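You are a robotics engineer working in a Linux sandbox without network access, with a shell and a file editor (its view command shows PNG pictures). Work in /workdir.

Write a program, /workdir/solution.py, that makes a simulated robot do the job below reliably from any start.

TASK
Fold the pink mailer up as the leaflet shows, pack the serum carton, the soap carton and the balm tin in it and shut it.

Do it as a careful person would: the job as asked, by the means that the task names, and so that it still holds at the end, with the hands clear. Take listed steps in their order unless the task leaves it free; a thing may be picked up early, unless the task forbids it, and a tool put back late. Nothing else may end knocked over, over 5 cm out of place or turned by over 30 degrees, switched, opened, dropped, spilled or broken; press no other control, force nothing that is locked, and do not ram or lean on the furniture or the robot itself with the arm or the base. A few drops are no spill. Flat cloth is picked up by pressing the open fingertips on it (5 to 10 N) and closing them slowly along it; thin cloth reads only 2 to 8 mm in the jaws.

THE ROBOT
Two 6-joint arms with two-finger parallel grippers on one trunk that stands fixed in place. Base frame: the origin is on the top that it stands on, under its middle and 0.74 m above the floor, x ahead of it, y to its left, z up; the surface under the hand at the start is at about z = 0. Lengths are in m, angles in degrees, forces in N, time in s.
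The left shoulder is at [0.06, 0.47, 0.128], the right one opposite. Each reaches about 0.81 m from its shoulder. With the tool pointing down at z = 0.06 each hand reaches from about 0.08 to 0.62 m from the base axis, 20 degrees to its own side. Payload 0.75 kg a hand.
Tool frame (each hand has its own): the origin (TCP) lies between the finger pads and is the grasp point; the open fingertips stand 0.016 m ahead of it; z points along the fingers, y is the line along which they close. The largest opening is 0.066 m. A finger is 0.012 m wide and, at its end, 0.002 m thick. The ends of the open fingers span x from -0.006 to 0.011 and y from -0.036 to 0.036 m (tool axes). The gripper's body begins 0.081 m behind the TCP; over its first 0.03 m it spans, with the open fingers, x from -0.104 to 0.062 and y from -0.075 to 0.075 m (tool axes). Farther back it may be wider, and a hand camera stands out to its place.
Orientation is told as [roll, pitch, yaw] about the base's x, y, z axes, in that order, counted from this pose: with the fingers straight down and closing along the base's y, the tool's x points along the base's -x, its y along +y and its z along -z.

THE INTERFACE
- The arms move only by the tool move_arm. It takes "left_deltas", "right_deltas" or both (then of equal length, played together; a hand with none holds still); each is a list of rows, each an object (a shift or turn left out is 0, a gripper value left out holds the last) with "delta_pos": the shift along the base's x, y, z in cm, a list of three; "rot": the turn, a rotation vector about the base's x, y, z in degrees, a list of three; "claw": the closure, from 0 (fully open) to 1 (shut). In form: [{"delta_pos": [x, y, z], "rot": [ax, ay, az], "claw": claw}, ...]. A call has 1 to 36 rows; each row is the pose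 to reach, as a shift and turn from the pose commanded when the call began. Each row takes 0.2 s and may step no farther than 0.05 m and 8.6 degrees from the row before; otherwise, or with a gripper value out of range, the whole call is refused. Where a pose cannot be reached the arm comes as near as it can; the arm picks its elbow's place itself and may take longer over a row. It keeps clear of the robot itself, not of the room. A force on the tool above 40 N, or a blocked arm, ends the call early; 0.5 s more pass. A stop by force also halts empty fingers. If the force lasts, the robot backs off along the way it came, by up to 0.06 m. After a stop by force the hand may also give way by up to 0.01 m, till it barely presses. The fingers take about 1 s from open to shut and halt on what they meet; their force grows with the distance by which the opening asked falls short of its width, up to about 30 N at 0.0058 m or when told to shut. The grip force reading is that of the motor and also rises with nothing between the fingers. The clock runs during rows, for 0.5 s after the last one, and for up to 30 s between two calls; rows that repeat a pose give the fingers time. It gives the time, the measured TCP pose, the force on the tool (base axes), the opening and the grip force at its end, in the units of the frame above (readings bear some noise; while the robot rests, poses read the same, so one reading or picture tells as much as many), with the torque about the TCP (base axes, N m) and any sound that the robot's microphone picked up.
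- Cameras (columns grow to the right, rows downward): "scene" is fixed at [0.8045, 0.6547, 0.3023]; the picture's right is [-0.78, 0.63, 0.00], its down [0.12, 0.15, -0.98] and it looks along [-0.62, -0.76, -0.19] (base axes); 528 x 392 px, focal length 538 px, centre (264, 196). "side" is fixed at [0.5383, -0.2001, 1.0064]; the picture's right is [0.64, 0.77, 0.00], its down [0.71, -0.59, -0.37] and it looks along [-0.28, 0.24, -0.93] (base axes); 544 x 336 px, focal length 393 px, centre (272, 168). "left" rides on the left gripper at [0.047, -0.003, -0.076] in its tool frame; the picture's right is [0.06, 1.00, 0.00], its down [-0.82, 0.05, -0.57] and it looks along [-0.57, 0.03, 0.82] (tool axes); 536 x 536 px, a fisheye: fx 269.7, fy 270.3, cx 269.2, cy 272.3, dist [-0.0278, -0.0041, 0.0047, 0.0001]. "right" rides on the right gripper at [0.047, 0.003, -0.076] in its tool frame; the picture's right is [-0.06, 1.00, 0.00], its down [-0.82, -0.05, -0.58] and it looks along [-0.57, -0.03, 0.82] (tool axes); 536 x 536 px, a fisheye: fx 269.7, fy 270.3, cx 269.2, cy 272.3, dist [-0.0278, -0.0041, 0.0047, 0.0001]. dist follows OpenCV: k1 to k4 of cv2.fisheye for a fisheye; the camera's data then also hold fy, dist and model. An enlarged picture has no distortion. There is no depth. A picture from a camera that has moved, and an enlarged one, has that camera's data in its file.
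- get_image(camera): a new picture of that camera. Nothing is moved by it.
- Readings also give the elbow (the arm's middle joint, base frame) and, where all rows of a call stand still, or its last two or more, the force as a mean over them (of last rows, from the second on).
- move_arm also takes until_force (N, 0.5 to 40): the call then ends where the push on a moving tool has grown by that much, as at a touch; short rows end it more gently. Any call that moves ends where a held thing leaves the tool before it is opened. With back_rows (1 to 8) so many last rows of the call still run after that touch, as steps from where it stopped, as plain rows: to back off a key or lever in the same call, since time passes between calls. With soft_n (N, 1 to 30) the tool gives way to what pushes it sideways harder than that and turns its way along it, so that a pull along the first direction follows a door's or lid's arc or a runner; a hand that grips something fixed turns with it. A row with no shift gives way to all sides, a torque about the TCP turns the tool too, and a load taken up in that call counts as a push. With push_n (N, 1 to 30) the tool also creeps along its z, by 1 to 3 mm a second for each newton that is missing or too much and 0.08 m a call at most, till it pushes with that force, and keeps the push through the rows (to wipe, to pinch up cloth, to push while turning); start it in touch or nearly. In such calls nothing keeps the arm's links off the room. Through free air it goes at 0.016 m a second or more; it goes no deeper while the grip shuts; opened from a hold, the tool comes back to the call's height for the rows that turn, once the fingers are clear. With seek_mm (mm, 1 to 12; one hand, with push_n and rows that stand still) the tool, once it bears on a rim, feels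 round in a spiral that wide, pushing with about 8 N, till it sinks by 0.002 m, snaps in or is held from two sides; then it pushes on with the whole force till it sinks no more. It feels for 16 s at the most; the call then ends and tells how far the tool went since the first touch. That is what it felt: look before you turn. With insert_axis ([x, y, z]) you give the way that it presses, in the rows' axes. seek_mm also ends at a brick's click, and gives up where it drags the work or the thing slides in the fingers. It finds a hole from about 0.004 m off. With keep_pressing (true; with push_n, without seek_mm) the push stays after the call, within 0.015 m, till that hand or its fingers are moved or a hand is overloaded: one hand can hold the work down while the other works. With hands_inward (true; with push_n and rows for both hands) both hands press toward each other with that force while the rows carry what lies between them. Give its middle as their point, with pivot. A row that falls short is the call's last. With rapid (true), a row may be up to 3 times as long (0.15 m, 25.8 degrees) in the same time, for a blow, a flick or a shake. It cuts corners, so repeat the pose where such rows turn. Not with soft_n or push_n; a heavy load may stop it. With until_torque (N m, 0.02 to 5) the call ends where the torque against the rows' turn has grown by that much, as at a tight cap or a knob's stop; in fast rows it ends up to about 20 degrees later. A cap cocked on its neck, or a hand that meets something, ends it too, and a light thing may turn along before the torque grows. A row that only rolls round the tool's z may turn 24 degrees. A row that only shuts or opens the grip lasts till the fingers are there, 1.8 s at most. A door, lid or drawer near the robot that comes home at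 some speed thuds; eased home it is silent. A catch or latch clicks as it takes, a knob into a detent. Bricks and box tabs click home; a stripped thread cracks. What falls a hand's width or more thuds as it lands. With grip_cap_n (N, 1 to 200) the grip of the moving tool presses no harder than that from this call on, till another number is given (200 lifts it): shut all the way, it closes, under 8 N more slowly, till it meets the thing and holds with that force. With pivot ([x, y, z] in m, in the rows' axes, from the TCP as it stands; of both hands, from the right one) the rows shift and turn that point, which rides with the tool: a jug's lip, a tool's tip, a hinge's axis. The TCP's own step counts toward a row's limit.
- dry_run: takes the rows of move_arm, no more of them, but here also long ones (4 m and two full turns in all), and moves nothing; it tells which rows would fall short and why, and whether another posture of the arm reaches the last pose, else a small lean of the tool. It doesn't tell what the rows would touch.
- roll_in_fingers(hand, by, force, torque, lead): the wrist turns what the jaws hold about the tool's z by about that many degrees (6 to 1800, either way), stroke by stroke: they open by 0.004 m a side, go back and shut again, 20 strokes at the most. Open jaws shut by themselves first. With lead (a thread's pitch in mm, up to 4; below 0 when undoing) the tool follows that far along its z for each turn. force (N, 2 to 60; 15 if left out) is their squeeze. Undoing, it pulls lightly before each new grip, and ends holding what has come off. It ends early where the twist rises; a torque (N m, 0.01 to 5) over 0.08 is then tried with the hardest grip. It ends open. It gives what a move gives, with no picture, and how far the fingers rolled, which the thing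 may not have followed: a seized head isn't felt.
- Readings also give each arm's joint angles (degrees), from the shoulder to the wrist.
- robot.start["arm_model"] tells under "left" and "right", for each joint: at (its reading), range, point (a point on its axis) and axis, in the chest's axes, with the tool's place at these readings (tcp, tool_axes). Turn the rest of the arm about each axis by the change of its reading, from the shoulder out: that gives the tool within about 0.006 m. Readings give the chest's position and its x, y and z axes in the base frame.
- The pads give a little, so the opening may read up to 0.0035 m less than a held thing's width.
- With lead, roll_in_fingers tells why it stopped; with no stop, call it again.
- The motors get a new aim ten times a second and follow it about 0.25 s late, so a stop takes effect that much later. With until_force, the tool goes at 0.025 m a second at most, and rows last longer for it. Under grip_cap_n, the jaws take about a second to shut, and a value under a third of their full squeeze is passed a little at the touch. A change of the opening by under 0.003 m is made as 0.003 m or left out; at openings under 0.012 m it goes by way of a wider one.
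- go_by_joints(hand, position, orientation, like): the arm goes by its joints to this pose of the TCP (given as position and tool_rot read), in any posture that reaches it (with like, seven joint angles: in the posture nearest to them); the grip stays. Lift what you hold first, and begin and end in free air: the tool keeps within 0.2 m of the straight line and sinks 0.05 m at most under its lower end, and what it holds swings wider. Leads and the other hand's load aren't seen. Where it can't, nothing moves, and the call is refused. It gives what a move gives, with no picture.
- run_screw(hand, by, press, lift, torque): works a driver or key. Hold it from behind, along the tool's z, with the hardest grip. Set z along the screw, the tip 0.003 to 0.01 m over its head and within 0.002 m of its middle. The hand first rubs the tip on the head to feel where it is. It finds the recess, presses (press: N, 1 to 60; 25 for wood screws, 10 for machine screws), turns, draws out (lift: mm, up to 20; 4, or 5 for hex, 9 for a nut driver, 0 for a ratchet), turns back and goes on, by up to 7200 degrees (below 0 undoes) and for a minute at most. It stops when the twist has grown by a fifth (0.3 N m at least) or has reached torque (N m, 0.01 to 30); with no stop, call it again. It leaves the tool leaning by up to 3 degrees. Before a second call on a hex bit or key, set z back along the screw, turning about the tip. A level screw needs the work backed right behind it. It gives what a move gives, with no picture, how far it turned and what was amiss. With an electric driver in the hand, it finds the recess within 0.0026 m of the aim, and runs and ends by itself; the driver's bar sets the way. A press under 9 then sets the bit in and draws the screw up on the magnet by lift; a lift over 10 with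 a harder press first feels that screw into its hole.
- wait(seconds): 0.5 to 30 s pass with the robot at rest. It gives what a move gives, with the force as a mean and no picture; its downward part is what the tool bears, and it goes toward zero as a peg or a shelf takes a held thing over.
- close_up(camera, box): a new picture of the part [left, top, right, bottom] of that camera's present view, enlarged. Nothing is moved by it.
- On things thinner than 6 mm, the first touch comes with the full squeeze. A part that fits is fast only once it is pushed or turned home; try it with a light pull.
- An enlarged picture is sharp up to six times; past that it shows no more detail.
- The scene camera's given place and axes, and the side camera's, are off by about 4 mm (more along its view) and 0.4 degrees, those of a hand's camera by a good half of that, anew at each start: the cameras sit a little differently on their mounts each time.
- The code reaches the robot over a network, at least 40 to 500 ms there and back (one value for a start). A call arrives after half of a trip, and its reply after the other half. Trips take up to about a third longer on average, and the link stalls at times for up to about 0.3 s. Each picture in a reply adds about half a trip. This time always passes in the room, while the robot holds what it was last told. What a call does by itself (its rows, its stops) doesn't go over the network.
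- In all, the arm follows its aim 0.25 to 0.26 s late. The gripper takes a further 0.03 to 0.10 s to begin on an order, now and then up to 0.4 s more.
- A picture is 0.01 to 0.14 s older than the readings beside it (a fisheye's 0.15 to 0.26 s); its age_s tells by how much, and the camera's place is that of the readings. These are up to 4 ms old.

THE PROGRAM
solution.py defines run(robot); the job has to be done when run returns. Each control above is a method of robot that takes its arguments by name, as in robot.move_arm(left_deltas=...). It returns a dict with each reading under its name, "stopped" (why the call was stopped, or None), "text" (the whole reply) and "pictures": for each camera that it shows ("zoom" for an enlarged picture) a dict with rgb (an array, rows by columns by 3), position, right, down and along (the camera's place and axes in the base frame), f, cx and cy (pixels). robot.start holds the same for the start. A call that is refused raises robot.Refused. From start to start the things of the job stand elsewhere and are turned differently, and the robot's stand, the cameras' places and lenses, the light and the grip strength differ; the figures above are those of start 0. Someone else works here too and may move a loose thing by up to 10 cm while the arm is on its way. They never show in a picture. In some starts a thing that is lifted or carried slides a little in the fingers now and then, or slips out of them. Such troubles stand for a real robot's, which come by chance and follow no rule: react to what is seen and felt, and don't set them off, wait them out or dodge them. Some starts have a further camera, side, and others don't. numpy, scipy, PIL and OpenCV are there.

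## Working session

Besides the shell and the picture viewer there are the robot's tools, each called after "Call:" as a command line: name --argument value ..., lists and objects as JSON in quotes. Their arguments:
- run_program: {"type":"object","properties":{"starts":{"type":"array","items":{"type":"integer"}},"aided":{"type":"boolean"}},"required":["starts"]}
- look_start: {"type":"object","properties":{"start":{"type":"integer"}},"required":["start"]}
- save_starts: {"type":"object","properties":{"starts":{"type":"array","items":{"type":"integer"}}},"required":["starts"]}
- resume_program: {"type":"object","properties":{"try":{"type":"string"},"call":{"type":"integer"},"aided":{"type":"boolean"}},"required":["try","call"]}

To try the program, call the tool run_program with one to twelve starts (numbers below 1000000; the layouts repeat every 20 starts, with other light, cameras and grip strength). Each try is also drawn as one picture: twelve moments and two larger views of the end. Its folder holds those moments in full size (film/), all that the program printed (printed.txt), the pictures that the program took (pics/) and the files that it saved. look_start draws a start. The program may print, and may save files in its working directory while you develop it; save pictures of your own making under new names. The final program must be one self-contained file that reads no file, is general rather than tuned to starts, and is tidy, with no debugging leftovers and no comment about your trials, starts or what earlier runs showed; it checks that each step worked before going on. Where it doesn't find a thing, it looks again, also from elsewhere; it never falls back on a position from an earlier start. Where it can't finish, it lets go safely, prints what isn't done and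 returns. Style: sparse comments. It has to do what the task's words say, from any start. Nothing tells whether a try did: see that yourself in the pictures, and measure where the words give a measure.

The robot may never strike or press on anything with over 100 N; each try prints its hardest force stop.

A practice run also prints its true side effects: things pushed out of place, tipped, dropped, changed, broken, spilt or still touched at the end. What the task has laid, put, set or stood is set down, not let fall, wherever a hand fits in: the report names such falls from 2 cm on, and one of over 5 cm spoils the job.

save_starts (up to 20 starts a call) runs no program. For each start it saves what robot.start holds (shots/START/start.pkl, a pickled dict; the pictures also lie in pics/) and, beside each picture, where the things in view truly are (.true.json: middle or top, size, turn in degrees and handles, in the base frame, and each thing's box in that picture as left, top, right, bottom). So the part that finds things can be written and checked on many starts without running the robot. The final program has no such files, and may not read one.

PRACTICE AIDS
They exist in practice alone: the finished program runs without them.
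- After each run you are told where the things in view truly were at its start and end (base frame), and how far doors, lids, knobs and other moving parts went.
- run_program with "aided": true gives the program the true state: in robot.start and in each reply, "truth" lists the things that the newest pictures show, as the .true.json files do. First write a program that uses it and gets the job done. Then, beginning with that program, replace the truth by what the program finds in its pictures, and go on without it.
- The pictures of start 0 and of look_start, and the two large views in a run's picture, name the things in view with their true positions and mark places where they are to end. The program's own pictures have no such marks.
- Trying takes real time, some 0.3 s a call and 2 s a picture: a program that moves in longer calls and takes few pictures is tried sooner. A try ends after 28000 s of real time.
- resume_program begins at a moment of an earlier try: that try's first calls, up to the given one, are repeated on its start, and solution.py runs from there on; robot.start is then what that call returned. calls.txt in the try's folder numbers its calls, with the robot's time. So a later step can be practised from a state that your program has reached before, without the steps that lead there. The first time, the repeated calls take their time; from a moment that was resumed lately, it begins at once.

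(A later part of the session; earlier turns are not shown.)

```bash
cd /workdir; ls; ls dev; wc -l dev/*.py; cat mk; cat dev/LIB
```

```text
__pycache__
dev
mk
ortho.py
pics
runs
sheet.py
shots
solution.py
start0
v
z
LIB
an2.py
base.py
cal1.py
cal2.py
cal2g.py
calib.py
devx.py
e1.py
e10.py
e11.py
e2.py
e3.py
e4.py
e5.py
e6.py
e7.py
e8.py
e9.py
f1.py
f2.py
g1.py
g2.py
g3.py
g4.py
g5.py
g6.py
gx.py
h.py
handmodel.py
job.py
kin.py
model.py
rig.py
sim.py
t.py
tools.py
vision.py
   17 dev/an2.py
   33 dev/base.py
   55 dev/cal1.py
   27 dev/cal2.py
    5 dev/cal2g.py
   45 dev/calib.py
   57 dev/devx.py
   16 dev/e1.py
   19 dev/e10.py
    9 dev/e11.py
   29 dev/e2.py
   23 dev/e3.py
   19 dev/e4.py
   22 dev/e5.py
   16 dev/e6.py
   23 dev/e7.py
   24 dev/e8.py
   22 dev/e9.py
   29 dev/f1.py
   31 dev/f2.py
   26 dev/g1.py
   27 dev/g2.py
   12 dev/g3.py
   11 dev/g4.py
   22 dev/g5.py
   21 dev/g6.py
   20 dev/gx.py
    1 dev/h.py
   26 dev/handmodel.py
  174 dev/job.py
   89 dev/kin.py
   50 dev/model.py
  156 dev/rig.py
   76 dev/sim.py
   11 dev/t.py
   50 dev/tools.py
  145 dev/vision.py
 1438 total
#!/bin/bash
# usage: mk main.py [state run dir]
cd /workdir/dev; cat $(cat LIB) > ../solution.py
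if [ -n "$2" ]; then python3 -c "
import base64,glob;print('import base64\nSTATE=pickle.loads(base64.b64decode(%r))'%base64.b64encode(open(sorted(glob.glob('/workdir/runs/$2'))[-1]+'/${3:-state.pkl}','rb').read()))" >> ../solution.py; fi
cat $1 >> ../solution.py; python3 -m py_compile ../solution.py; date
base.py kin.py rig.py model.py vision.py calib.py job.py devx.py gx.py
```

```bash
cd /workdir/dev; cat base.py kin.py rig.py model.py
```

```text
import pickle, re, time
from typing import NamedTuple
import cv2
import numpy as np
from scipy import ndimage as ndi
from scipy.optimize import least_squares
from scipy.spatial.transform import Rotation

HANDS = ('left', 'right')
SIDE = {'left': 1, 'right': -1}
DOWN = np.diag([-1., 1., -1.])
UP = np.array([0., 0., 1.])


def vec(*a): return np.array(a, float)
def unit(v): return v / np.linalg.norm(v)
def sin(a): return np.sin(np.radians(a))
def cos(a): return np.cos(np.radians(a))
def atan(y, x): return np.degrees(np.arctan2(y, x))
def wrap(a): return (a + 180) % 360 - 180
def rv(v): return cv2.Rodrigues(np.radians(np.array(v, float)))[0]
def vr(R): return np.degrees(Rotation.from_matrix(R).as_rotvec())
def Rx(a): return np.array([[1, 0, 0], [0, cos(a), -sin(a)], [0, sin(a), cos(a)]])
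def Ry(a): return np.array([[cos(a), 0, sin(a)], [0, 1, 0], [-sin(a), 0, cos(a)]])
def Rz(a): return np.array([[cos(a), -sin(a), 0], [sin(a), cos(a), 0], [0, 0, 1]])
def rpy(a): return Rz(a[2]) @ Ry(a[1]) @ Rx(a[0]) @ DOWN


def ori(heading, lean, spin=0):
    """Fingers leaning from straight down toward heading; with no spin they close level."""
    return Rz(heading) @ Ry(-lean) @ Rz(spin) @ DOWN


# ---------------------------------------------------------------- arms (lengths in mm)

ELBOW = vec(59.55, 0, 300)
FORE, HAND = 300., 199.8
TIP = vec(3.5, 0, 16)   # between the fingertips, in the tool's frame
OPEN = 66.


class Pose(NamedTuple):
    """A hand's state: the point between its fingertips, its axes, its opening and the force it bears on the work with."""
    at: np.ndarray
    axes: np.ndarray
    width: float = OPEN
    push: np.ndarray = np.zeros(3)

    @property
    def tool(self): return self.at - self.axes @ TIP, self.axes
    def but(self, **changes): return self._replace(**changes)
    def moved(self, by): return Pose(self.at + by, self.axes, self.width)
    def within(self, p, R): return Pose(p + R @ self.at, R @ self.axes, self.width, R @ self.push)

    def toward(self, to, t):
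        return Pose(self.at + t * (to.at - self.at), rv(t * vr(to.axes @ self.axes.T)) @ self.axes,
                    self.width + t * (to.width - self.width), self.push + t * (to.push - self.push))


def divided(paths, now, step, turn):
    """Cuts the hands' paths into equally many short steps."""
    poses = {h: [] for h in paths}
    for i in range(max(map(len, paths.values()))):
        to = {h: path[min(i, len(path) - 1)] for h, path in paths.items()}
        n = max(max(np.linalg.norm(to[h].at - now[h].at) / step, np.linalg.norm(vr(to[h].axes @ now[h].axes.T)) / turn)
                for h in paths)
        n = max(1, int(np.ceil(n - 1e-6)))
        for h in paths:
            poses[h] += [now[h].toward(to[h], k / n) for k in range(1, n + 1)]
        now = to
    return poses


def shoulder(h): return vec(60, 470 * SIDE[h], 128)


def chain(h, q):
    m, p = -SIDE[h], shoulder(h)
    R = Rz(m * q[0])
    axes = [m * UP, R[:, 1], R[:, 1]]
    R = R @ Ry(q[1])
    elbow = p + R @ ELBOW
    R = R @ Ry(q[2])
    wrist = elbow + R[:, 2] * FORE
    axes.append(m * R[:, 2])
    R = R @ Rz(m * q[3])
    axes.append(R[:, 1])
    R = R @ Ry(q[4]) @ Rz(m * q[5])
    axes.append(m * R[:, 2])
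    return wrist + R[:, 2] * HAND, R, np.array([p, p, elbow, elbow, wrist, wrist]), np.array(axes)


def fk(h, q): return chain(h, q)[:2]


def ik(h, p, R):
    m, upper, bend = -SIDE[h], np.linalg.norm(ELBOW), atan(ELBOW[0], ELBOW[2])
    w = p - R[:, 2] * HAND - shoulder(h)
    a, r = atan(w[1], w[0]), np.hypot(w[0], w[1])
    e = np.degrees(np.arccos(np.clip((w @ w - upper ** 2 - FORE ** 2) / (2 * upper * FORE), -1, 1)))
    s = atan(r, w[2]) - atan(FORE * sin(e), upper + FORE * cos(e))
    W = (Rz(a) @ Ry(s + e)).T @ R
    return vec(m * a, s - bend, e + bend, m * atan(W[1, 2], W[0, 2]),
               atan(np.hypot(W[0, 2], W[1, 2]), W[2, 2]), m * atan(W[2, 1], -W[2, 0]))


def margin(h, pose):
    """Degrees left before the pose runs into a joint limit, a stretched arm or a straight wrist."""
    q = ik(h, *pose.tool)
    return min(q[2] - 22, 170 - q[2], 66 - q[1], q[1] + 100, 122 - q[4], q[4] - 12, 168 - abs(q[5]), 150 - abs(q[3]))


def droop(h, q, push=np.zeros(3)):
    """Each joint's sag under the arm's weight and its push, and half the width of its friction band."""
    p, R, P, A = chain(h, q)
    masses = [((P[1] + P[2]) / 2, .8, 2), ((P[2] + P[4]) / 2, .75, 3), (P[4] + R @ [-20, 0, 100], .8, 6)]
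    load = vec(*[sum(np.cross(c - P[j], -.0098 * m * UP) @ A[j] for c, m, n in masses if j < n) for j in range(6)])
    pushed = (np.cross(p + R @ TIP - P, push / 1000) * A).sum(1)
    return (load * [.25, .155, .195, .55, .4, .5] - pushed * [.8, .3, .35, .9, .45, 3],
            vec(.26, .2, .55, .2, .12, .35) + abs(load) * [0, .07, 0, .2, .4, 0])


class Stuck(Exception):
    pass


class Arm:
    def __init__(self, name):
        self.name = name
        self.offset = np.zeros(6)   # true joint angles less their readings
        self.mount = np.zeros(6)    # the hand camera's shift and turn on its mount
        self.way = np.zeros(6)      # which way each joint last moved, -1 to 1
        self.trim = np.zeros(6)
        self.low = 0.               # how much lower than reckoned its fingertips are
        self.sent = self.aim = None


class Rig:
    """Moves both fingertip points to true poses, making up for joint offsets, sag and friction."""

    def __init__(self, robot):
        self.robot, self.reply = robot, robot.start
        self.arms = {h: Arm(h) for h in HANDS}
        self.log = [('start', {}, robot.start)]
        for h in HANDS:
            self.resync(h)

    def call(self, name, **args):
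        reply = getattr(self.robot, name)(**args)
        if 'left_position' in reply:
            self.reply = reply
        self.log.append((name, args, reply))
        return reply

    def read(self, h):
        return 1000 * vec(*self.reply[h + '_position']), rpy(self.reply[h + '_tool_rot'])

    def joints(self, h): return ik(h, *self.read(h))
    def width(self, h): return 1000 * self.reply[h + '_grip_width']
    def force(self, h): return vec(*self.reply[h + '_wrist_force'])

    def pose(self, h):
        p, R = fk(h, self.joints(h) + self.arms[h].offset)
        return Pose(p + R @ TIP - self.arms[h].low * UP, R, self.width(h))

    def wanted(self, h, to): return ik(h, *to.moved(self.arms[h].low * UP).tool) - self.arms[h].offset

    def resync(self, h):
        arm = self.arms[h]
        width = arm.aim.width if arm.aim else OPEN
        arm.sent, arm.aim, arm.trim = Pose(*self.read(h), width), self.pose(h).but(width=width), np.zeros(6)

    def jump(self, h, to):
        """Goes through free air by the joints, which also makes the commanded pose known."""
        arm = self.arms[h]
        at, turn = fk(h, self.wanted(h, to))
        angles = Rotation.from_matrix(turn @ DOWN).as_euler('xyz', degrees=True)
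        self.call('go_by_joints', hand=h, position=(at / 1000).tolist(), orientation=angles.tolist())
        arm.sent, arm.aim, arm.trim = Pose(at, turn, arm.aim.width), to.but(width=arm.aim.width), np.zeros(6)

    def send(self, rows, **options):
        """Plays the commanded poses; goes on where card merely slipped from between the fingers."""
        while rows:
            rows = divided(rows, {h: self.arms[h].sent for h in rows}, 48, 8.4)
            deltas, done = {}, min(36, *map(len, rows.values()))
            for h, poses in rows.items():
                p0, R0 = self.arms[h].sent[:2]
                deltas[h + '_deltas'] = [{'delta_pos': ((to.at - p0) / 10).tolist(), 'rot': vr(to.axes @ R0.T).tolist(),
                                          'claw': float(np.clip(1 - to.width / OPEN, 0, 1))} for to in poses[:done]]
                self.arms[h].sent = poses[done - 1]
            reply = self.call('move_arm', **deltas, **options)
            if reply['stopped'] or 'measured one' in reply['text']:
                print('STOP', reply['t'], reply['stopped'] or reply['text'][-200:])
                slipped = re.search(r'row (\d+) .*left the tool', reply['stopped'] or '')
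                for h in rows:
                    self.arms[h].sent = Pose(*self.read(h), rows[h][done - 1].width)
                if not slipped:
                    for h in rows:
                        self.resync(h)
                    return False
                done = min(max(int(slipped[1]), 1), done - 1) or 1
            rows = {h: poses[done:] for h, poses in rows.items() if poses[done:]}
        return True

    def go(self, step=25., turn=6., hold=0, lead=.9, **paths):
        """The hands pass the poses of their paths together; lead is the share of the joints' friction made up for."""
        rows = {}
        for h, poses in divided(paths, {h: self.arms[h].aim for h in paths}, step, turn).items():
            arm, last, rows[h] = self.arms[h], self.joints(h), []
            for to in poses:
                q = self.wanted(h, to)
                if margin(h, to) < -3:
                    raise Stuck('the %s hand cannot reach %s %s' % (h, to.at.round(), q.round()))
                arm.way, last = np.clip(arm.way + (q - last) / .12, -1, 1), q
                rows[h].append(self.command(h, to, lead))
            rows[h] += rows[h][-1:] * hold
        for h in paths:
            self.arms[h].aim = paths[h][-1]
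        return self.send(rows)

    def command(self, h, to, lead=.9):
        arm, q = self.arms[h], self.wanted(h, to)
        sag, band = droop(h, q, to.push)
        return Pose(*fk(h, q - sag + arm.way * band * lead + arm.trim), to.width)

    def travel(self, step=35., hold=0, **paths):
        """Like go, but the hands turn the way round that their joints allow."""
        fine, now = {h: [] for h in paths}, {h: self.arms[h].aim for h in paths}
        for i in range(max(map(len, paths.values()))):
            to = {h: path[min(i, len(path) - 1)] for h, path in paths.items()}
            ends = {h: [ik(h, *pose.tool) for pose in (now[h], to[h])] for h in paths}
            n = max(max(np.linalg.norm(to[h].at - now[h].at) / step, abs(b - a).max() / 7) for h, (a, b) in ends.items())
            for h, (a, b) in ends.items():
                for t in np.linspace(0, 1, int(n) + 2)[1:]:
                    pose = now[h].toward(to[h], t)
                    fine[h].append(pose.but(axes=fk(h, a + t * (b - a))[1]) if abs(a - b)[[3, 5]].max() > 60 else pose)
            now = to
        return self.go(step=45, turn=8, hold=hold, **fine)

    def miss(self, h): return self.pose(h).at - self.arms[h].aim.at

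    def settle(self, *hands, tolerance=.8, tries=3):
        """Works the last few millimetres off in free air."""
        for _ in range(tries):
            rows = {}
            for h in hands:
                arm = self.arms[h]
                if np.linalg.norm(self.miss(h)) > tolerance:
                    error = self.wanted(h, arm.aim) - self.joints(h)
                    error[abs(error) < [.04, .04, .05, .15, .1, .5]] = 0
                    onward = error * arm.way > .8 * abs(error)
                    arm.trim = np.clip(arm.trim + error * np.where(onward, 1, .4), -1, 1)
                    arm.way = np.where(error != 0, np.sign(error), arm.way)
                    rows[h] = [self.command(h, arm.aim)]
            if rows:
                self.send(rows)

    def camera(self, picture, name):
        """The picture with its camera's place in mm, corrected for a hand's calibration."""
        view = dict(picture, position=1000 * picture['position'], axes=np.c_[picture['right'], picture['down'], picture['along']])
        view['axes'] = Rotation.from_matrix(view['axes']).as_matrix()
        view['name'] = name
        if name in HANDS:
            p, R = self.read(name)
            view['joints'] = self.joints(name)
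            view['seat'] = R.T @ (view['position'] - p), R.T @ view['axes']
            view['position'], view['axes'] = seated(view, self.arms[name].offset, self.arms[name].mount)
        return view

    def look(self, name):
        return self.camera(self.call('get_image', camera=name)['pictures'][name], name)


def seated(view, offset, mount):
    p, R = fk(view['name'], view['joints'] + offset)
    return p + R @ (view['seat'][0] + mount[:3]), R @ rv(mount[3:]) @ view['seat'][1]


# ---------------------------------------------------------------- the mailer
# Its frame: the middle of its floor, u toward the front wall, v to the left of that, z up.

CARD = 3.


def both_sides(points): return vec(*points, *[(u, -v) for u, v in points[::-1]])


def blank():
    """Panels by name: (parent, hinge point, hinge axis, outline on the flat blank)."""
    ear = vec((62.3, 94.5), (62.3, 146.3), (66.3, 150.3), (102.4, 150.3), (115.6, 125.8), (118.2, 94.5))
    wing = vec((-122.8, 87.8), (-123.6, 94.6), (-126.4, 102.6), (-133.2, 112.6), (-142, 120.6), (-154, 128.6),
               (-171.6, 138.8), (-209.6, 138.8), (-227.2, 87.8))
    inner = both_sides([(165.5, 56.4), (225.2, 53.6), (225.2, 42.4), (228, 40.6), (228, 21.8), (225.2, 20)])[:, ::-1]
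    panels = {
        'floor': (None, None, None, both_sides([(59, 98), (-59, 98)])),
        'front': ('floor', (59, 0), (0, -1), both_sides([(109.6, 2), (114.5, 9), (120.3, 10.7), (120.3, 95), (59, 95)])),
        'back': ('floor', (-59, 0), (0, 1), both_sides([(-59, 95), (-119.7, 95)])),
        'lid': ('back', (-119.7, 0), (0, 1), both_sides([(-119.7, 87.8), (-234, 87.8)])),
        'tuck': ('lid', (-234, 0), (0, 1),
                 both_sides([(-234, 82.4), (-269, 82.4), (-277, 81), (-283.3, 76.5), (-287.7, 70), (-289.2, 62)]))}
    for s in (1, -1):
        panels['front ear', s] = 'front', (0, 94.5 * s), (s, 0), ear * [1, s]
        panels['back ear', s] = 'back', (0, 94.5 * s), (s, 0), ear * [-1, s]
        panels['outer', s] = 'floor', (0, 98 * s), (s, 0), both_sides([(98 * s, 60.4), (159.5 * s, 60.4)])[:, ::-1]
        panels['top', s] = ('outer', s), (0, 159.5 * s), (s, 0), both_sides([(159.5 * s, 56.6), (165.5 * s, 56.4)])[:, ::-1]
        panels['inner', s] = ('top', s), (0, 165.5 * s), (s, 0), inner * [1, s]
        panels['wing', s] = 'lid', (0, 87.8 * s), (s, 0), wing * [1, s]
    return panels


PANELS = blank()
SLOTS = [vec((18.4, 89.7), (43.6, 89.7), (43.6, 94.5), (18.4, 94.5)) * [a, b] for a in (1, -1) for b in (1, -1)]


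def placed(place):
    """The mailer's frame from (x, y, heading)."""
    return vec(place[0], place[1], 0), Rz(place[2])


def frames(angles, floor=(np.zeros(3), np.eye(3))):
    out = {'floor': floor}
    for name, (parent, point, axis, _) in PANELS.items():
        if parent:
            (p, R), hinge, turn = out[parent], vec(*point, CARD / 2), rv(vec(*axis, 0) * angles.get(name, 0.))
            out[name] = p + R @ (hinge - turn @ hinge), R @ turn
    return out
```

```bash
cd /workdir/dev; cat job.py gx.py g6.py devx.py
```

```text
# ---------------------------------------------------------------- handling

def other(h): return HANDS[h == 'left']


def by_lower_tip(point, axes, width=OPEN, push=np.zeros(3)):
    """The pose that brings the lower of the two fingertips to this point."""
    return Pose(point + axes[:, 1] * np.sign(axes[2, 1]) * width / 2, axes, width, push)


class Hands:
    """Moves given in the mailer's frame."""

    def __init__(self, rig, place):
        self.rig, self.place, self.angles = rig, place, {}

    def world(self, paths): return {h: [to.within(*placed(self.place)) for to in path] for h, path in paths.items()}

    def local(self, pose):
        p, R = placed(self.place)
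        return pose.within(-R.T @ p, R.T)

    def aim(self, h): return self.local(self.rig.arms[h].aim)
    def pose(self, h): return self.local(self.rig.pose(h))

    def go(self, step=25., turn=6., hold=0, lead=.9, **paths):
        return self.rig.go(step, turn, hold, lead, **self.world(paths))

    def travel(self, hold=0, **paths):
        return self.rig.travel(hold=hold, **self.world(paths))

    def rise(self, h, z):
        now = self.aim(h)
        self.go(**{h: [now.moved(4 * UP), now.moved(max(z - now.at[2], 4) * UP)]})

    def land(self, h, to, start=70):
        """Comes down on what lies at this pose, and learns the fingertips' height from the touch."""
        self.travel(**{h: [to.moved(start * UP)]})
        self.go(step=15, **{h: [to.moved(14 * UP), to.moved(7 * UP)]})
        self.rig.settle(h, tries=2)
        self.go(step=2.5, **{h: [to.moved(-UP), to.moved(-UP).but(push=-3 * UP)]})
        self.rig.arms[h].low += self.pose(h).at[2] - to.at[2]
        print('land', h, round(self.rig.arms[h].low, 1), self.rig.force(h), end='; ')

    def pin(self, h, u, v, axes, force=18, start=90):
        """Holds the mailer down with the shut fingertips."""
        to = Pose(vec(u, v, CARD + 5 * abs(axes[2, 0]) + 2 * abs(axes[2, 1])), axes, 0)
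        self.land(h, to, start)
        self.go(**{h: [to.but(push=-force * UP)]})

    def lift(self, h, hinge, out, length, spin, angle, force=7):
        """Raises a flat panel by the friction of one fingertip on its edge, till the crease takes a set."""
        axes = ori(atan(-out[1], -out[0]), 8, spin)
        def at(a, r, force=0., down=0.):
            way = out * cos(a) + UP * sin(a)
            return by_lower_tip(hinge + r * way - down * UP, axes, 42, -force * way - down * UP)
        self.land(h, at(0, length + 5))
        self.go(step=3, **{h: [at(0, length + 5, 0, .8), at(0, length - 3, 0, .8)]})
        self.go(lead=0, **{h: [at(0, length - 3, f, .8) for f in (force / 2, force)]})
        self.go(lead=0, **{h: [at(a, length - 3, force) for a in np.r_[2:angle + 1:4]]})
        self.tell('top %s' % self.rig.force(h))
        self.go(step=6, **{h: [at(angle, length), at(angle - 4, length + 14)]})

    def wedge_front_wall(self):
        """Slides a finger under the raised ear and on under the wall, and lifts that."""
        axes = ori(90, 52, -90)
        def at(a, v, push=(0, 0, 0)): return by_lower_tip(vec(59 + 46 * cos(a), v, 46 * sin(a)), axes, OPEN, vec(*push))
        self.travel(right=[at(4, -172).moved(40 * UP)])
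        self.go(step=15, right=[at(4, -165)])
        self.rig.settle('right')
        self.go(step=6, right=[at(4, -135), at(3, -100, (0, 3, 0)), at(3, -80, (0, 4, 0))])
        self.tell('wedged %s' % (self.pose('right').at - self.aim('right').at))
        self.go(step=5, right=[at(a, -80, (-5 * sin(a), 0, 5 * cos(a))) for a in range(10, 61, 10)])
        self.tell('raised %s' % (self.pose('right').at - self.aim('right').at))
        self.go(step=10, right=[at(40, -84), at(22, -100), at(18, -175)])

    def fold(self, h, hinge, out, length, axes, width, angle, force, dwell=3, wait=0):
        """Gets a fingertip under a raised panel and pushes it over, while the other hand bears against that."""
        holder = self.aim(other(h))
        def at(a, r, force=0.):
            normal = UP * cos(a) - out * sin(a)
            return by_lower_tip(hinge + r * (out * cos(a) + UP * sin(a)) + 1.5 * (UP - normal), axes, width, force * normal)
        self.travel(**{h: [at(45, length + 45)]})
        self.go(step=15, **{h: [at(8, length + 18)]})
        path = [at(a, length - 13, force * np.clip(a / 25 - 1, 0, 1)) for a in np.linspace(10, angle, 19)]
        self.go(step=8, hold=dwell, **{h: path, other(h): [holder.but(push=holder.push - to.push * [.7, .7, 0]) for to in path]})
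        if wait:
            self.rig.call('wait', seconds=wait)
        self.tell('pressed %s %s %s' % (self.pose(h).at - self.aim(h).at, self.rig.force(h), self.rig.force(other(h))))
        self.go(step=10, **{h: [at(a, length - 13) for a in np.linspace(angle, 75, 8)] + [at(70, length + 20)], other(h): [holder]})

    def sweep_front_ear(self, h):
        """Pushes the ear round its upright hinge, low down, so that the wall stays where it is."""
        s = SIDE[h]
        def at(a, force=0.):
            way, normal = vec(-sin(a), s * cos(a), 0), vec(-cos(a), -s * sin(a), 0)
            axes = ori(-s * np.interp(a, [40, 120], [135, 90]), 38, 90 * s)
            return Pose(vec(60, 94.5 * s, 16) + 44 * way - 4 * normal, axes, 0, force * normal)
        self.travel(**{h: [at(-80).moved(70 * UP)]})
        self.go(step=12, **{h: [at(a, 2 * (a > -30)) for a in np.r_[-80:131:10]]})
        self.tell('swept')
        self.go(step=15, **{h: [at(a) for a in (110, 85, 60, 40)] + [at(40).moved(65 * UP)]})

    def crease_front_ear(self, h):
        """Brings the ear on round with one finger and pinches it against the wall."""
        s = SIDE[h]
        axes, hinge = ori(-90 * s, 10 if s < 0 else 18, 0), vec(60, 94.5 * s, 40)
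        def at(a, r=40): return Pose(hinge + r * vec(-sin(a), s * cos(a), 0) + [OPEN / 2, 0, 0], axes)
        self.travel(**{h: [at(25).moved(45 * UP)]})
        self.tell('between')
        self.go(step=12, **{h: [at(a) for a in np.r_[25:131:15]]})
        pinch = Pose(hinge + [-2, -35 * s, 0], axes, 0)
        self.go(step=5, hold=8, **{h: [pinch]})
        self.tell('pinched %.1f' % self.rig.width(h))
        self.go(step=5, **{h: [at(135)]})
        self.go(step=12, **{h: [at(a) for a in (115, 95, 75)]})
        self.rise(h, 100)

    def on_side(self, h, outer, bend, u=8, opening=OPEN, press=1.):
        """One finger on the inner wall and, once that is bent far enough, the other behind the outer wall."""
        s = SIDE[h]
        def way(a): return vec(0, s * cos(a), sin(a))
        lean = np.interp(bend, [70, 90, 135], [48, 35, 0])
        tip = (vec(u, 98 * s, 1.5) + 61.5 * way(outer) + 6 * way(outer + bend / 2) + 1.5 * way(outer + bend - 90)
               + np.interp(bend, [40, 70, 135, 180], [46, 40, 40, 45]) * way(outer + bend))
        width = min(opening, (99.5 - s * tip[1]) / cos(lean) if bend > 70 else OPEN)
        push = 4 * way(outer + bend + 90) * [0, bend < 90, 1] * press
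        return Pose(tip - way(180 - lean) * width / 2, ori(-90 * s, lean, 90 * s), width, push)

    def raise_side(self, h):
        """Gets a finger under the lifted inner wall and pushes it up until the outer wall stands."""
        s = SIDE[h]
        def way(a): return vec(0, s * cos(a), sin(a))
        def at(outer, bend, r=48, force=0.):
            tip = vec(10, 98 * s, 1.5) + 61.5 * way(outer) + (r + 6) * way(outer + bend) + 1.5 * way(outer + bend - 90)
            return by_lower_tip(tip, ori(-90 * s, 35, 90 * s), 40, force * way(outer + bend + 90))
        self.travel(**{h: [at(0, 8, 68).moved(60 * UP)]})
        self.go(step=15, **{h: [at(0, 8, 68)]})
        self.go(step=8, **{h: [at(0, 10)] + [at(a, 35, force=2.5) for a in range(0, 91, 6)]})
        self.tell('side up %s' % (self.pose(h).at - self.aim(h).at))
        self.go(step=12, **{h: [at(a, 25) for a in (75, 60, 45, 30)] + [at(25, 25, 80)]})

    def roll(self, h, start, end, hold=0):
        self.go(step=5, turn=4, hold=hold, **{h: [self.on_side(h, 90, b) for b in np.linspace(start, end, abs(end - start) // 6 + 1)]})
        self.tell('rolled %d %s %.1f %s' % (end, self.pose(h).at - self.aim(h).at, self.rig.width(h), self.rig.force(h)))

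    def on_back_ear(self, angle, width=0, press=8):
        along, out = vec(-cos(angle), 0, sin(angle)), vec(sin(angle), 0, cos(angle))
        return Pose(vec(-59, -94.5, 1.5) + 34 * along + 30 * out, ori(180, angle - 60 + min(angle / 2, 10), 180), width, -press * UP)

    def take_back_ear(self):
        grip = self.on_back_ear(0, 24, 0)
        self.travel(right=[grip.moved(50 * UP)])
        self.go(step=12, right=[grip])
        self.rig.settle('right')
        self.go(hold=4, right=[grip.but(width=0)])
        self.tell('ear held %.1f' % self.rig.width('right'))

    def raise_back(self, start, end):
        self.go(step=4, turn=4, right=[self.on_back_ear(a) for a in np.linspace(start, end, 2)[:1]] +
                [self.on_back_ear(a) for a in np.arange(start + 3, end + 1, 3)])
        self.tell('back %d %s %s' % (end, self.pose('right').at - self.aim('right').at, self.rig.force('right')))

    def roll_side(self, h):
        path = [self.on_side(h, a, 30, press=.6) for a in range(35, 91, 5)]
        self.travel(**{h: [path[0].moved(vec(0, 14 * SIDE[h], 50))]})
        self.go(step=15, **{h: [path[0].moved(vec(0, 14 * SIDE[h], 0))]})
        self.go(step=8, **{h: path})
        self.tell('side up %s' % (self.pose(h).at - self.aim(h).at))
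        self.roll(h, 35, 90); self.roll(h, 90, 135); self.roll(h, 135, 165); self.roll(h, 165, 180)
        self.go(hold=5, **{h: [self.aim(h).but(width=0)]})
        self.tell('squeezed %.1f' % self.rig.width(h))
def repin(job,h,u,v,axes,start=20):
    job.rise(h,start); job.pin(h,u,v,axes,start=start); tlocate(job); job.tell('pinned')
def back_ear(job,h):
    s=SIDE[h]; a=(h,vec(-88,94.5*s,0),vec(0,s,0),55.8)
    job.lift(*a,90*s,62); job.tell('lifted')
    job.fold(*a,ori(-90*s,35,90*s),30,173,2,3); job.tell('ear'); job.rise(h,130); job.angles['back ear',s]=93
def front_ear(job,h):
    A=job.angles; A['front ear',SIDE[h]]=93
    job.sweep_front_ear(h); job.crease_front_ear(h); job.tell('front ear'); check(job,('front ear',SIDE[h]),80,100); A['front']=85; A['front ear',SIDE[h]]=93
def check(job,k,lo,hi):
    if DRY: return
    a=tangles(job.rig.reply).get(k)
    if a is not None and not lo<=a<=hi: raise Stuck('%s at %s'%(k,a))
DRY=False
def side(job,h):
    s=SIDE[h]; A=job.angles
    job.lift(h,vec(-18,162.5*s,0),vec(0,s,0),62.7,90*s,70,9); job.tell('lifted'); job.rise(h,90)
    job.raise_side(h)
    job.tell('let go'); check(job,('outer',s),35,60)
    job.rise(h,140); A['outer',s]=43; A['top',s]=7; A['inner',s]=14
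def run(robot):
    rig,job=start_job(robot); A=job.angles
    try:
        job.fold('right',vec(59,-22,0),vec(1,0,0),61.3,ori(150,45,90),0,170,10,wait=18); job.tell('front'); job.rise('right',130); mark(job,'s1.pkl')
        A['front']=86; A['front ear',-1]=A['front ear',1]=-40
        grip=ori(-65,35,90)
        repin(job,'left',-88,45,grip); job.travel(right=[Pose(vec(0,-180,110),ori(90,8,-90))])
        back_ear(job,'right')
        repin(job,'left',-18,45,grip)
        front_ear(job,'right'); side(job,'right'); mark(job,'s2.pkl')
        job.rise('left',130); job.travel(left=[job.aim('left').moved(vec(60,150,0))])
        job.pin('right',-88,-38,ori(90,8,180),start=140); tlocate(job)
        back_ear(job,'left')
        repin(job,'right',-18,-25,ori(90,3,-145)); front_ear(job,'left'); side(job,'left'); mark(job,'s3.pkl')
        job.rise('right',140); tlocate(job)
        del A['back ear',-1]
        job.take_back_ear(); job.raise_back(0,93); A['back']=86; A['back ear',-1]=93
        tlocate(job); mark(job,'s4.pkl')
        for k in ('outer','top','inner'): del A[k,1]
        job.roll_side('left'); mark(job,'s5.pkl')
    finally: mark(job); pickle.dump(rig.log,open('log.pkl','wb'))
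np.set_printoptions(suppress=True,linewidth=200,precision=1)
SHORT={'front wall':'front','back wall':'back','lid':'lid'}
for _w,_s in (('left',-1),('right',1)):
    for _a,_b in (('front ear','front ear'),('back ear','back ear'),('outer wall','outer'),('wall top','top'),('inner wall','inner'),('lid wing','wing')): SHORT[_w+' '+_a]=(_b,_s)
def truth(r): return {t['name'].replace('pink mailer ',''):t for t in r.get('truth',[])}
def tangles(r): return {SHORT.get(k,'tuck' if 'tuck' in k or 'flap' in k else k):t['now'] for k,t in truth(r).items() if 'now' in t}
def sname(k): return k if isinstance(k,str) else ''.join(w[:2] for w in k[0].split())+'+-'[k[1]<0]
def tplace(T):
    c=np.array(T['pink mailer']['centre'])[:2]*1000; a=wrap(2*(T['pink mailer']['yaw']-90))/2
    loc={'front wall':(59,0),'back wall':(-59,0),'left outer wall':(0,-98),'right outer wall':(0,98)}
    A=np.array([(0,0)]+[loc[k] for k in loc if k in T]); B=np.array([c]+[np.array(T[k]['pivot'][:2])*1000 for k in loc if k in T])
    return least_squares(lambda x:np.r_[(A@Rz(x[2])[:2,:2].T+x[:2]-B).ravel(),(x[2]-a)*1.0],[*c,a]).x
_last={}
def tell(rig,tag=''):
    r=rig.log[-1][2]; T=truth(r); m=T.get('pink mailer')
    print(len(rig.log)-1,tag,'%s z%d t%d'%(tplace(T).round(1),m['centre'][2]*1000,m['tilt']) if m else '',' '.join('%s=%.1f'%(sname(k),v) for k,v in sorted(tangles(r).items(),key=lambda kv:sname(kv[0])) if abs(v)>1.5 and abs(v-_last.get(k,0))>.25),*[l for _,_,x in rig.log[_last.get('n',1):] for l in x.get('text','').split('\n') if 'sound' in l or 'click' in l or 'heard' in l]); _last.update(tangles(r)); _last['n']=len(rig.log)
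def save(rig,**extra):
    pickle.dump(rig.log,open('log.pkl','wb'))
    pickle.dump(dict(arms={h:dict(vars(a),aim=tuple(a.aim),sent=tuple(a.sent)) for h,a in rig.arms.items()},calls=len(rig.log)-1,**extra),open('state.pkl','wb'))
def restore(rig,state):
    for h,a in state['arms'].items():
        vars(rig.arms[h]).update(a)
        for k in ('aim','sent'): setattr(rig.arms[h],k,Pose(*a[k]))
    return state
def zoom(rig,cam,X,half):
    v=SCENE(rig,cam); u=project(v,X); H,Wd=v['rgb'].shape[:2]
    r=half*v['f']/((X-v['position'])@v['axes'][:,2]); r=max(r,H/12); a=r*Wd/H
    u=np.clip(u,[a,r],[Wd-a,H-r])
    z=rig.call('close_up',camera=cam,box=[float(u[0]-a),float(u[1]-r),float(u[0]+a),float(u[1]+r)])
    return rig.camera(z['pictures']['zoom'],cam)
def begin(robot,fresh=False):
    rig=Rig(robot); restore(rig,STATE)
    if fresh:
        for h in HANDS: rig.jump(h,PARK[h])
    return rig
def lowest(rig,h):
    p,R=rig.pose(h)[:2]; w=rig.width(h)/2
    return min((p+R@[a,b,0])[2] for a in (-5,5) for b in (-w-1,w+1))

_cams={}
def SCENE(rig,cam):
    if cam not in _cams:
        _cams[cam]=rig.camera(rig.log[0][2]['pictures'][cam],cam) if cam in rig.log[0][2].get('pictures',{}) else rig.look(cam)
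    return _cams[cam]
def _tell(self,tag=''): tell(self.rig,tag)
Hands.tell=_tell
def tlocate(job,look=True):
    if look: job.rig.look('scene')
    job.rig.call('wait',seconds=.5) if 'pink mailer' not in truth(job.rig.log[-1][2]) else None
    t=tplace(truth(job.rig.log[-1][2])); job.place=t+job.gauge
def start_job(robot,fresh=False):
    rig=begin(robot,fresh); job=Hands(rig,STATE['place']); job.gauge=STATE.get('gauge'); job.angles=STATE.get('angles',{})
    if job.gauge is None: job.gauge=STATE['place']-tplace(truth(robot.start)); rig.arms['right'].low=2.7; rig.arms['left'].low=1.
    return rig,job
def mark(job,name='state.pkl'):
    rig=job.rig
    pickle.dump(dict(arms={h:dict(vars(a),aim=tuple(a.aim),sent=tuple(a.sent)) for h,a in rig.arms.items()},calls=len(rig.log)-1,place=job.place,gauge=job.gauge,angles=job.angles),open(name,'wb')); print('MARK',name,len(rig.log)-1)
```

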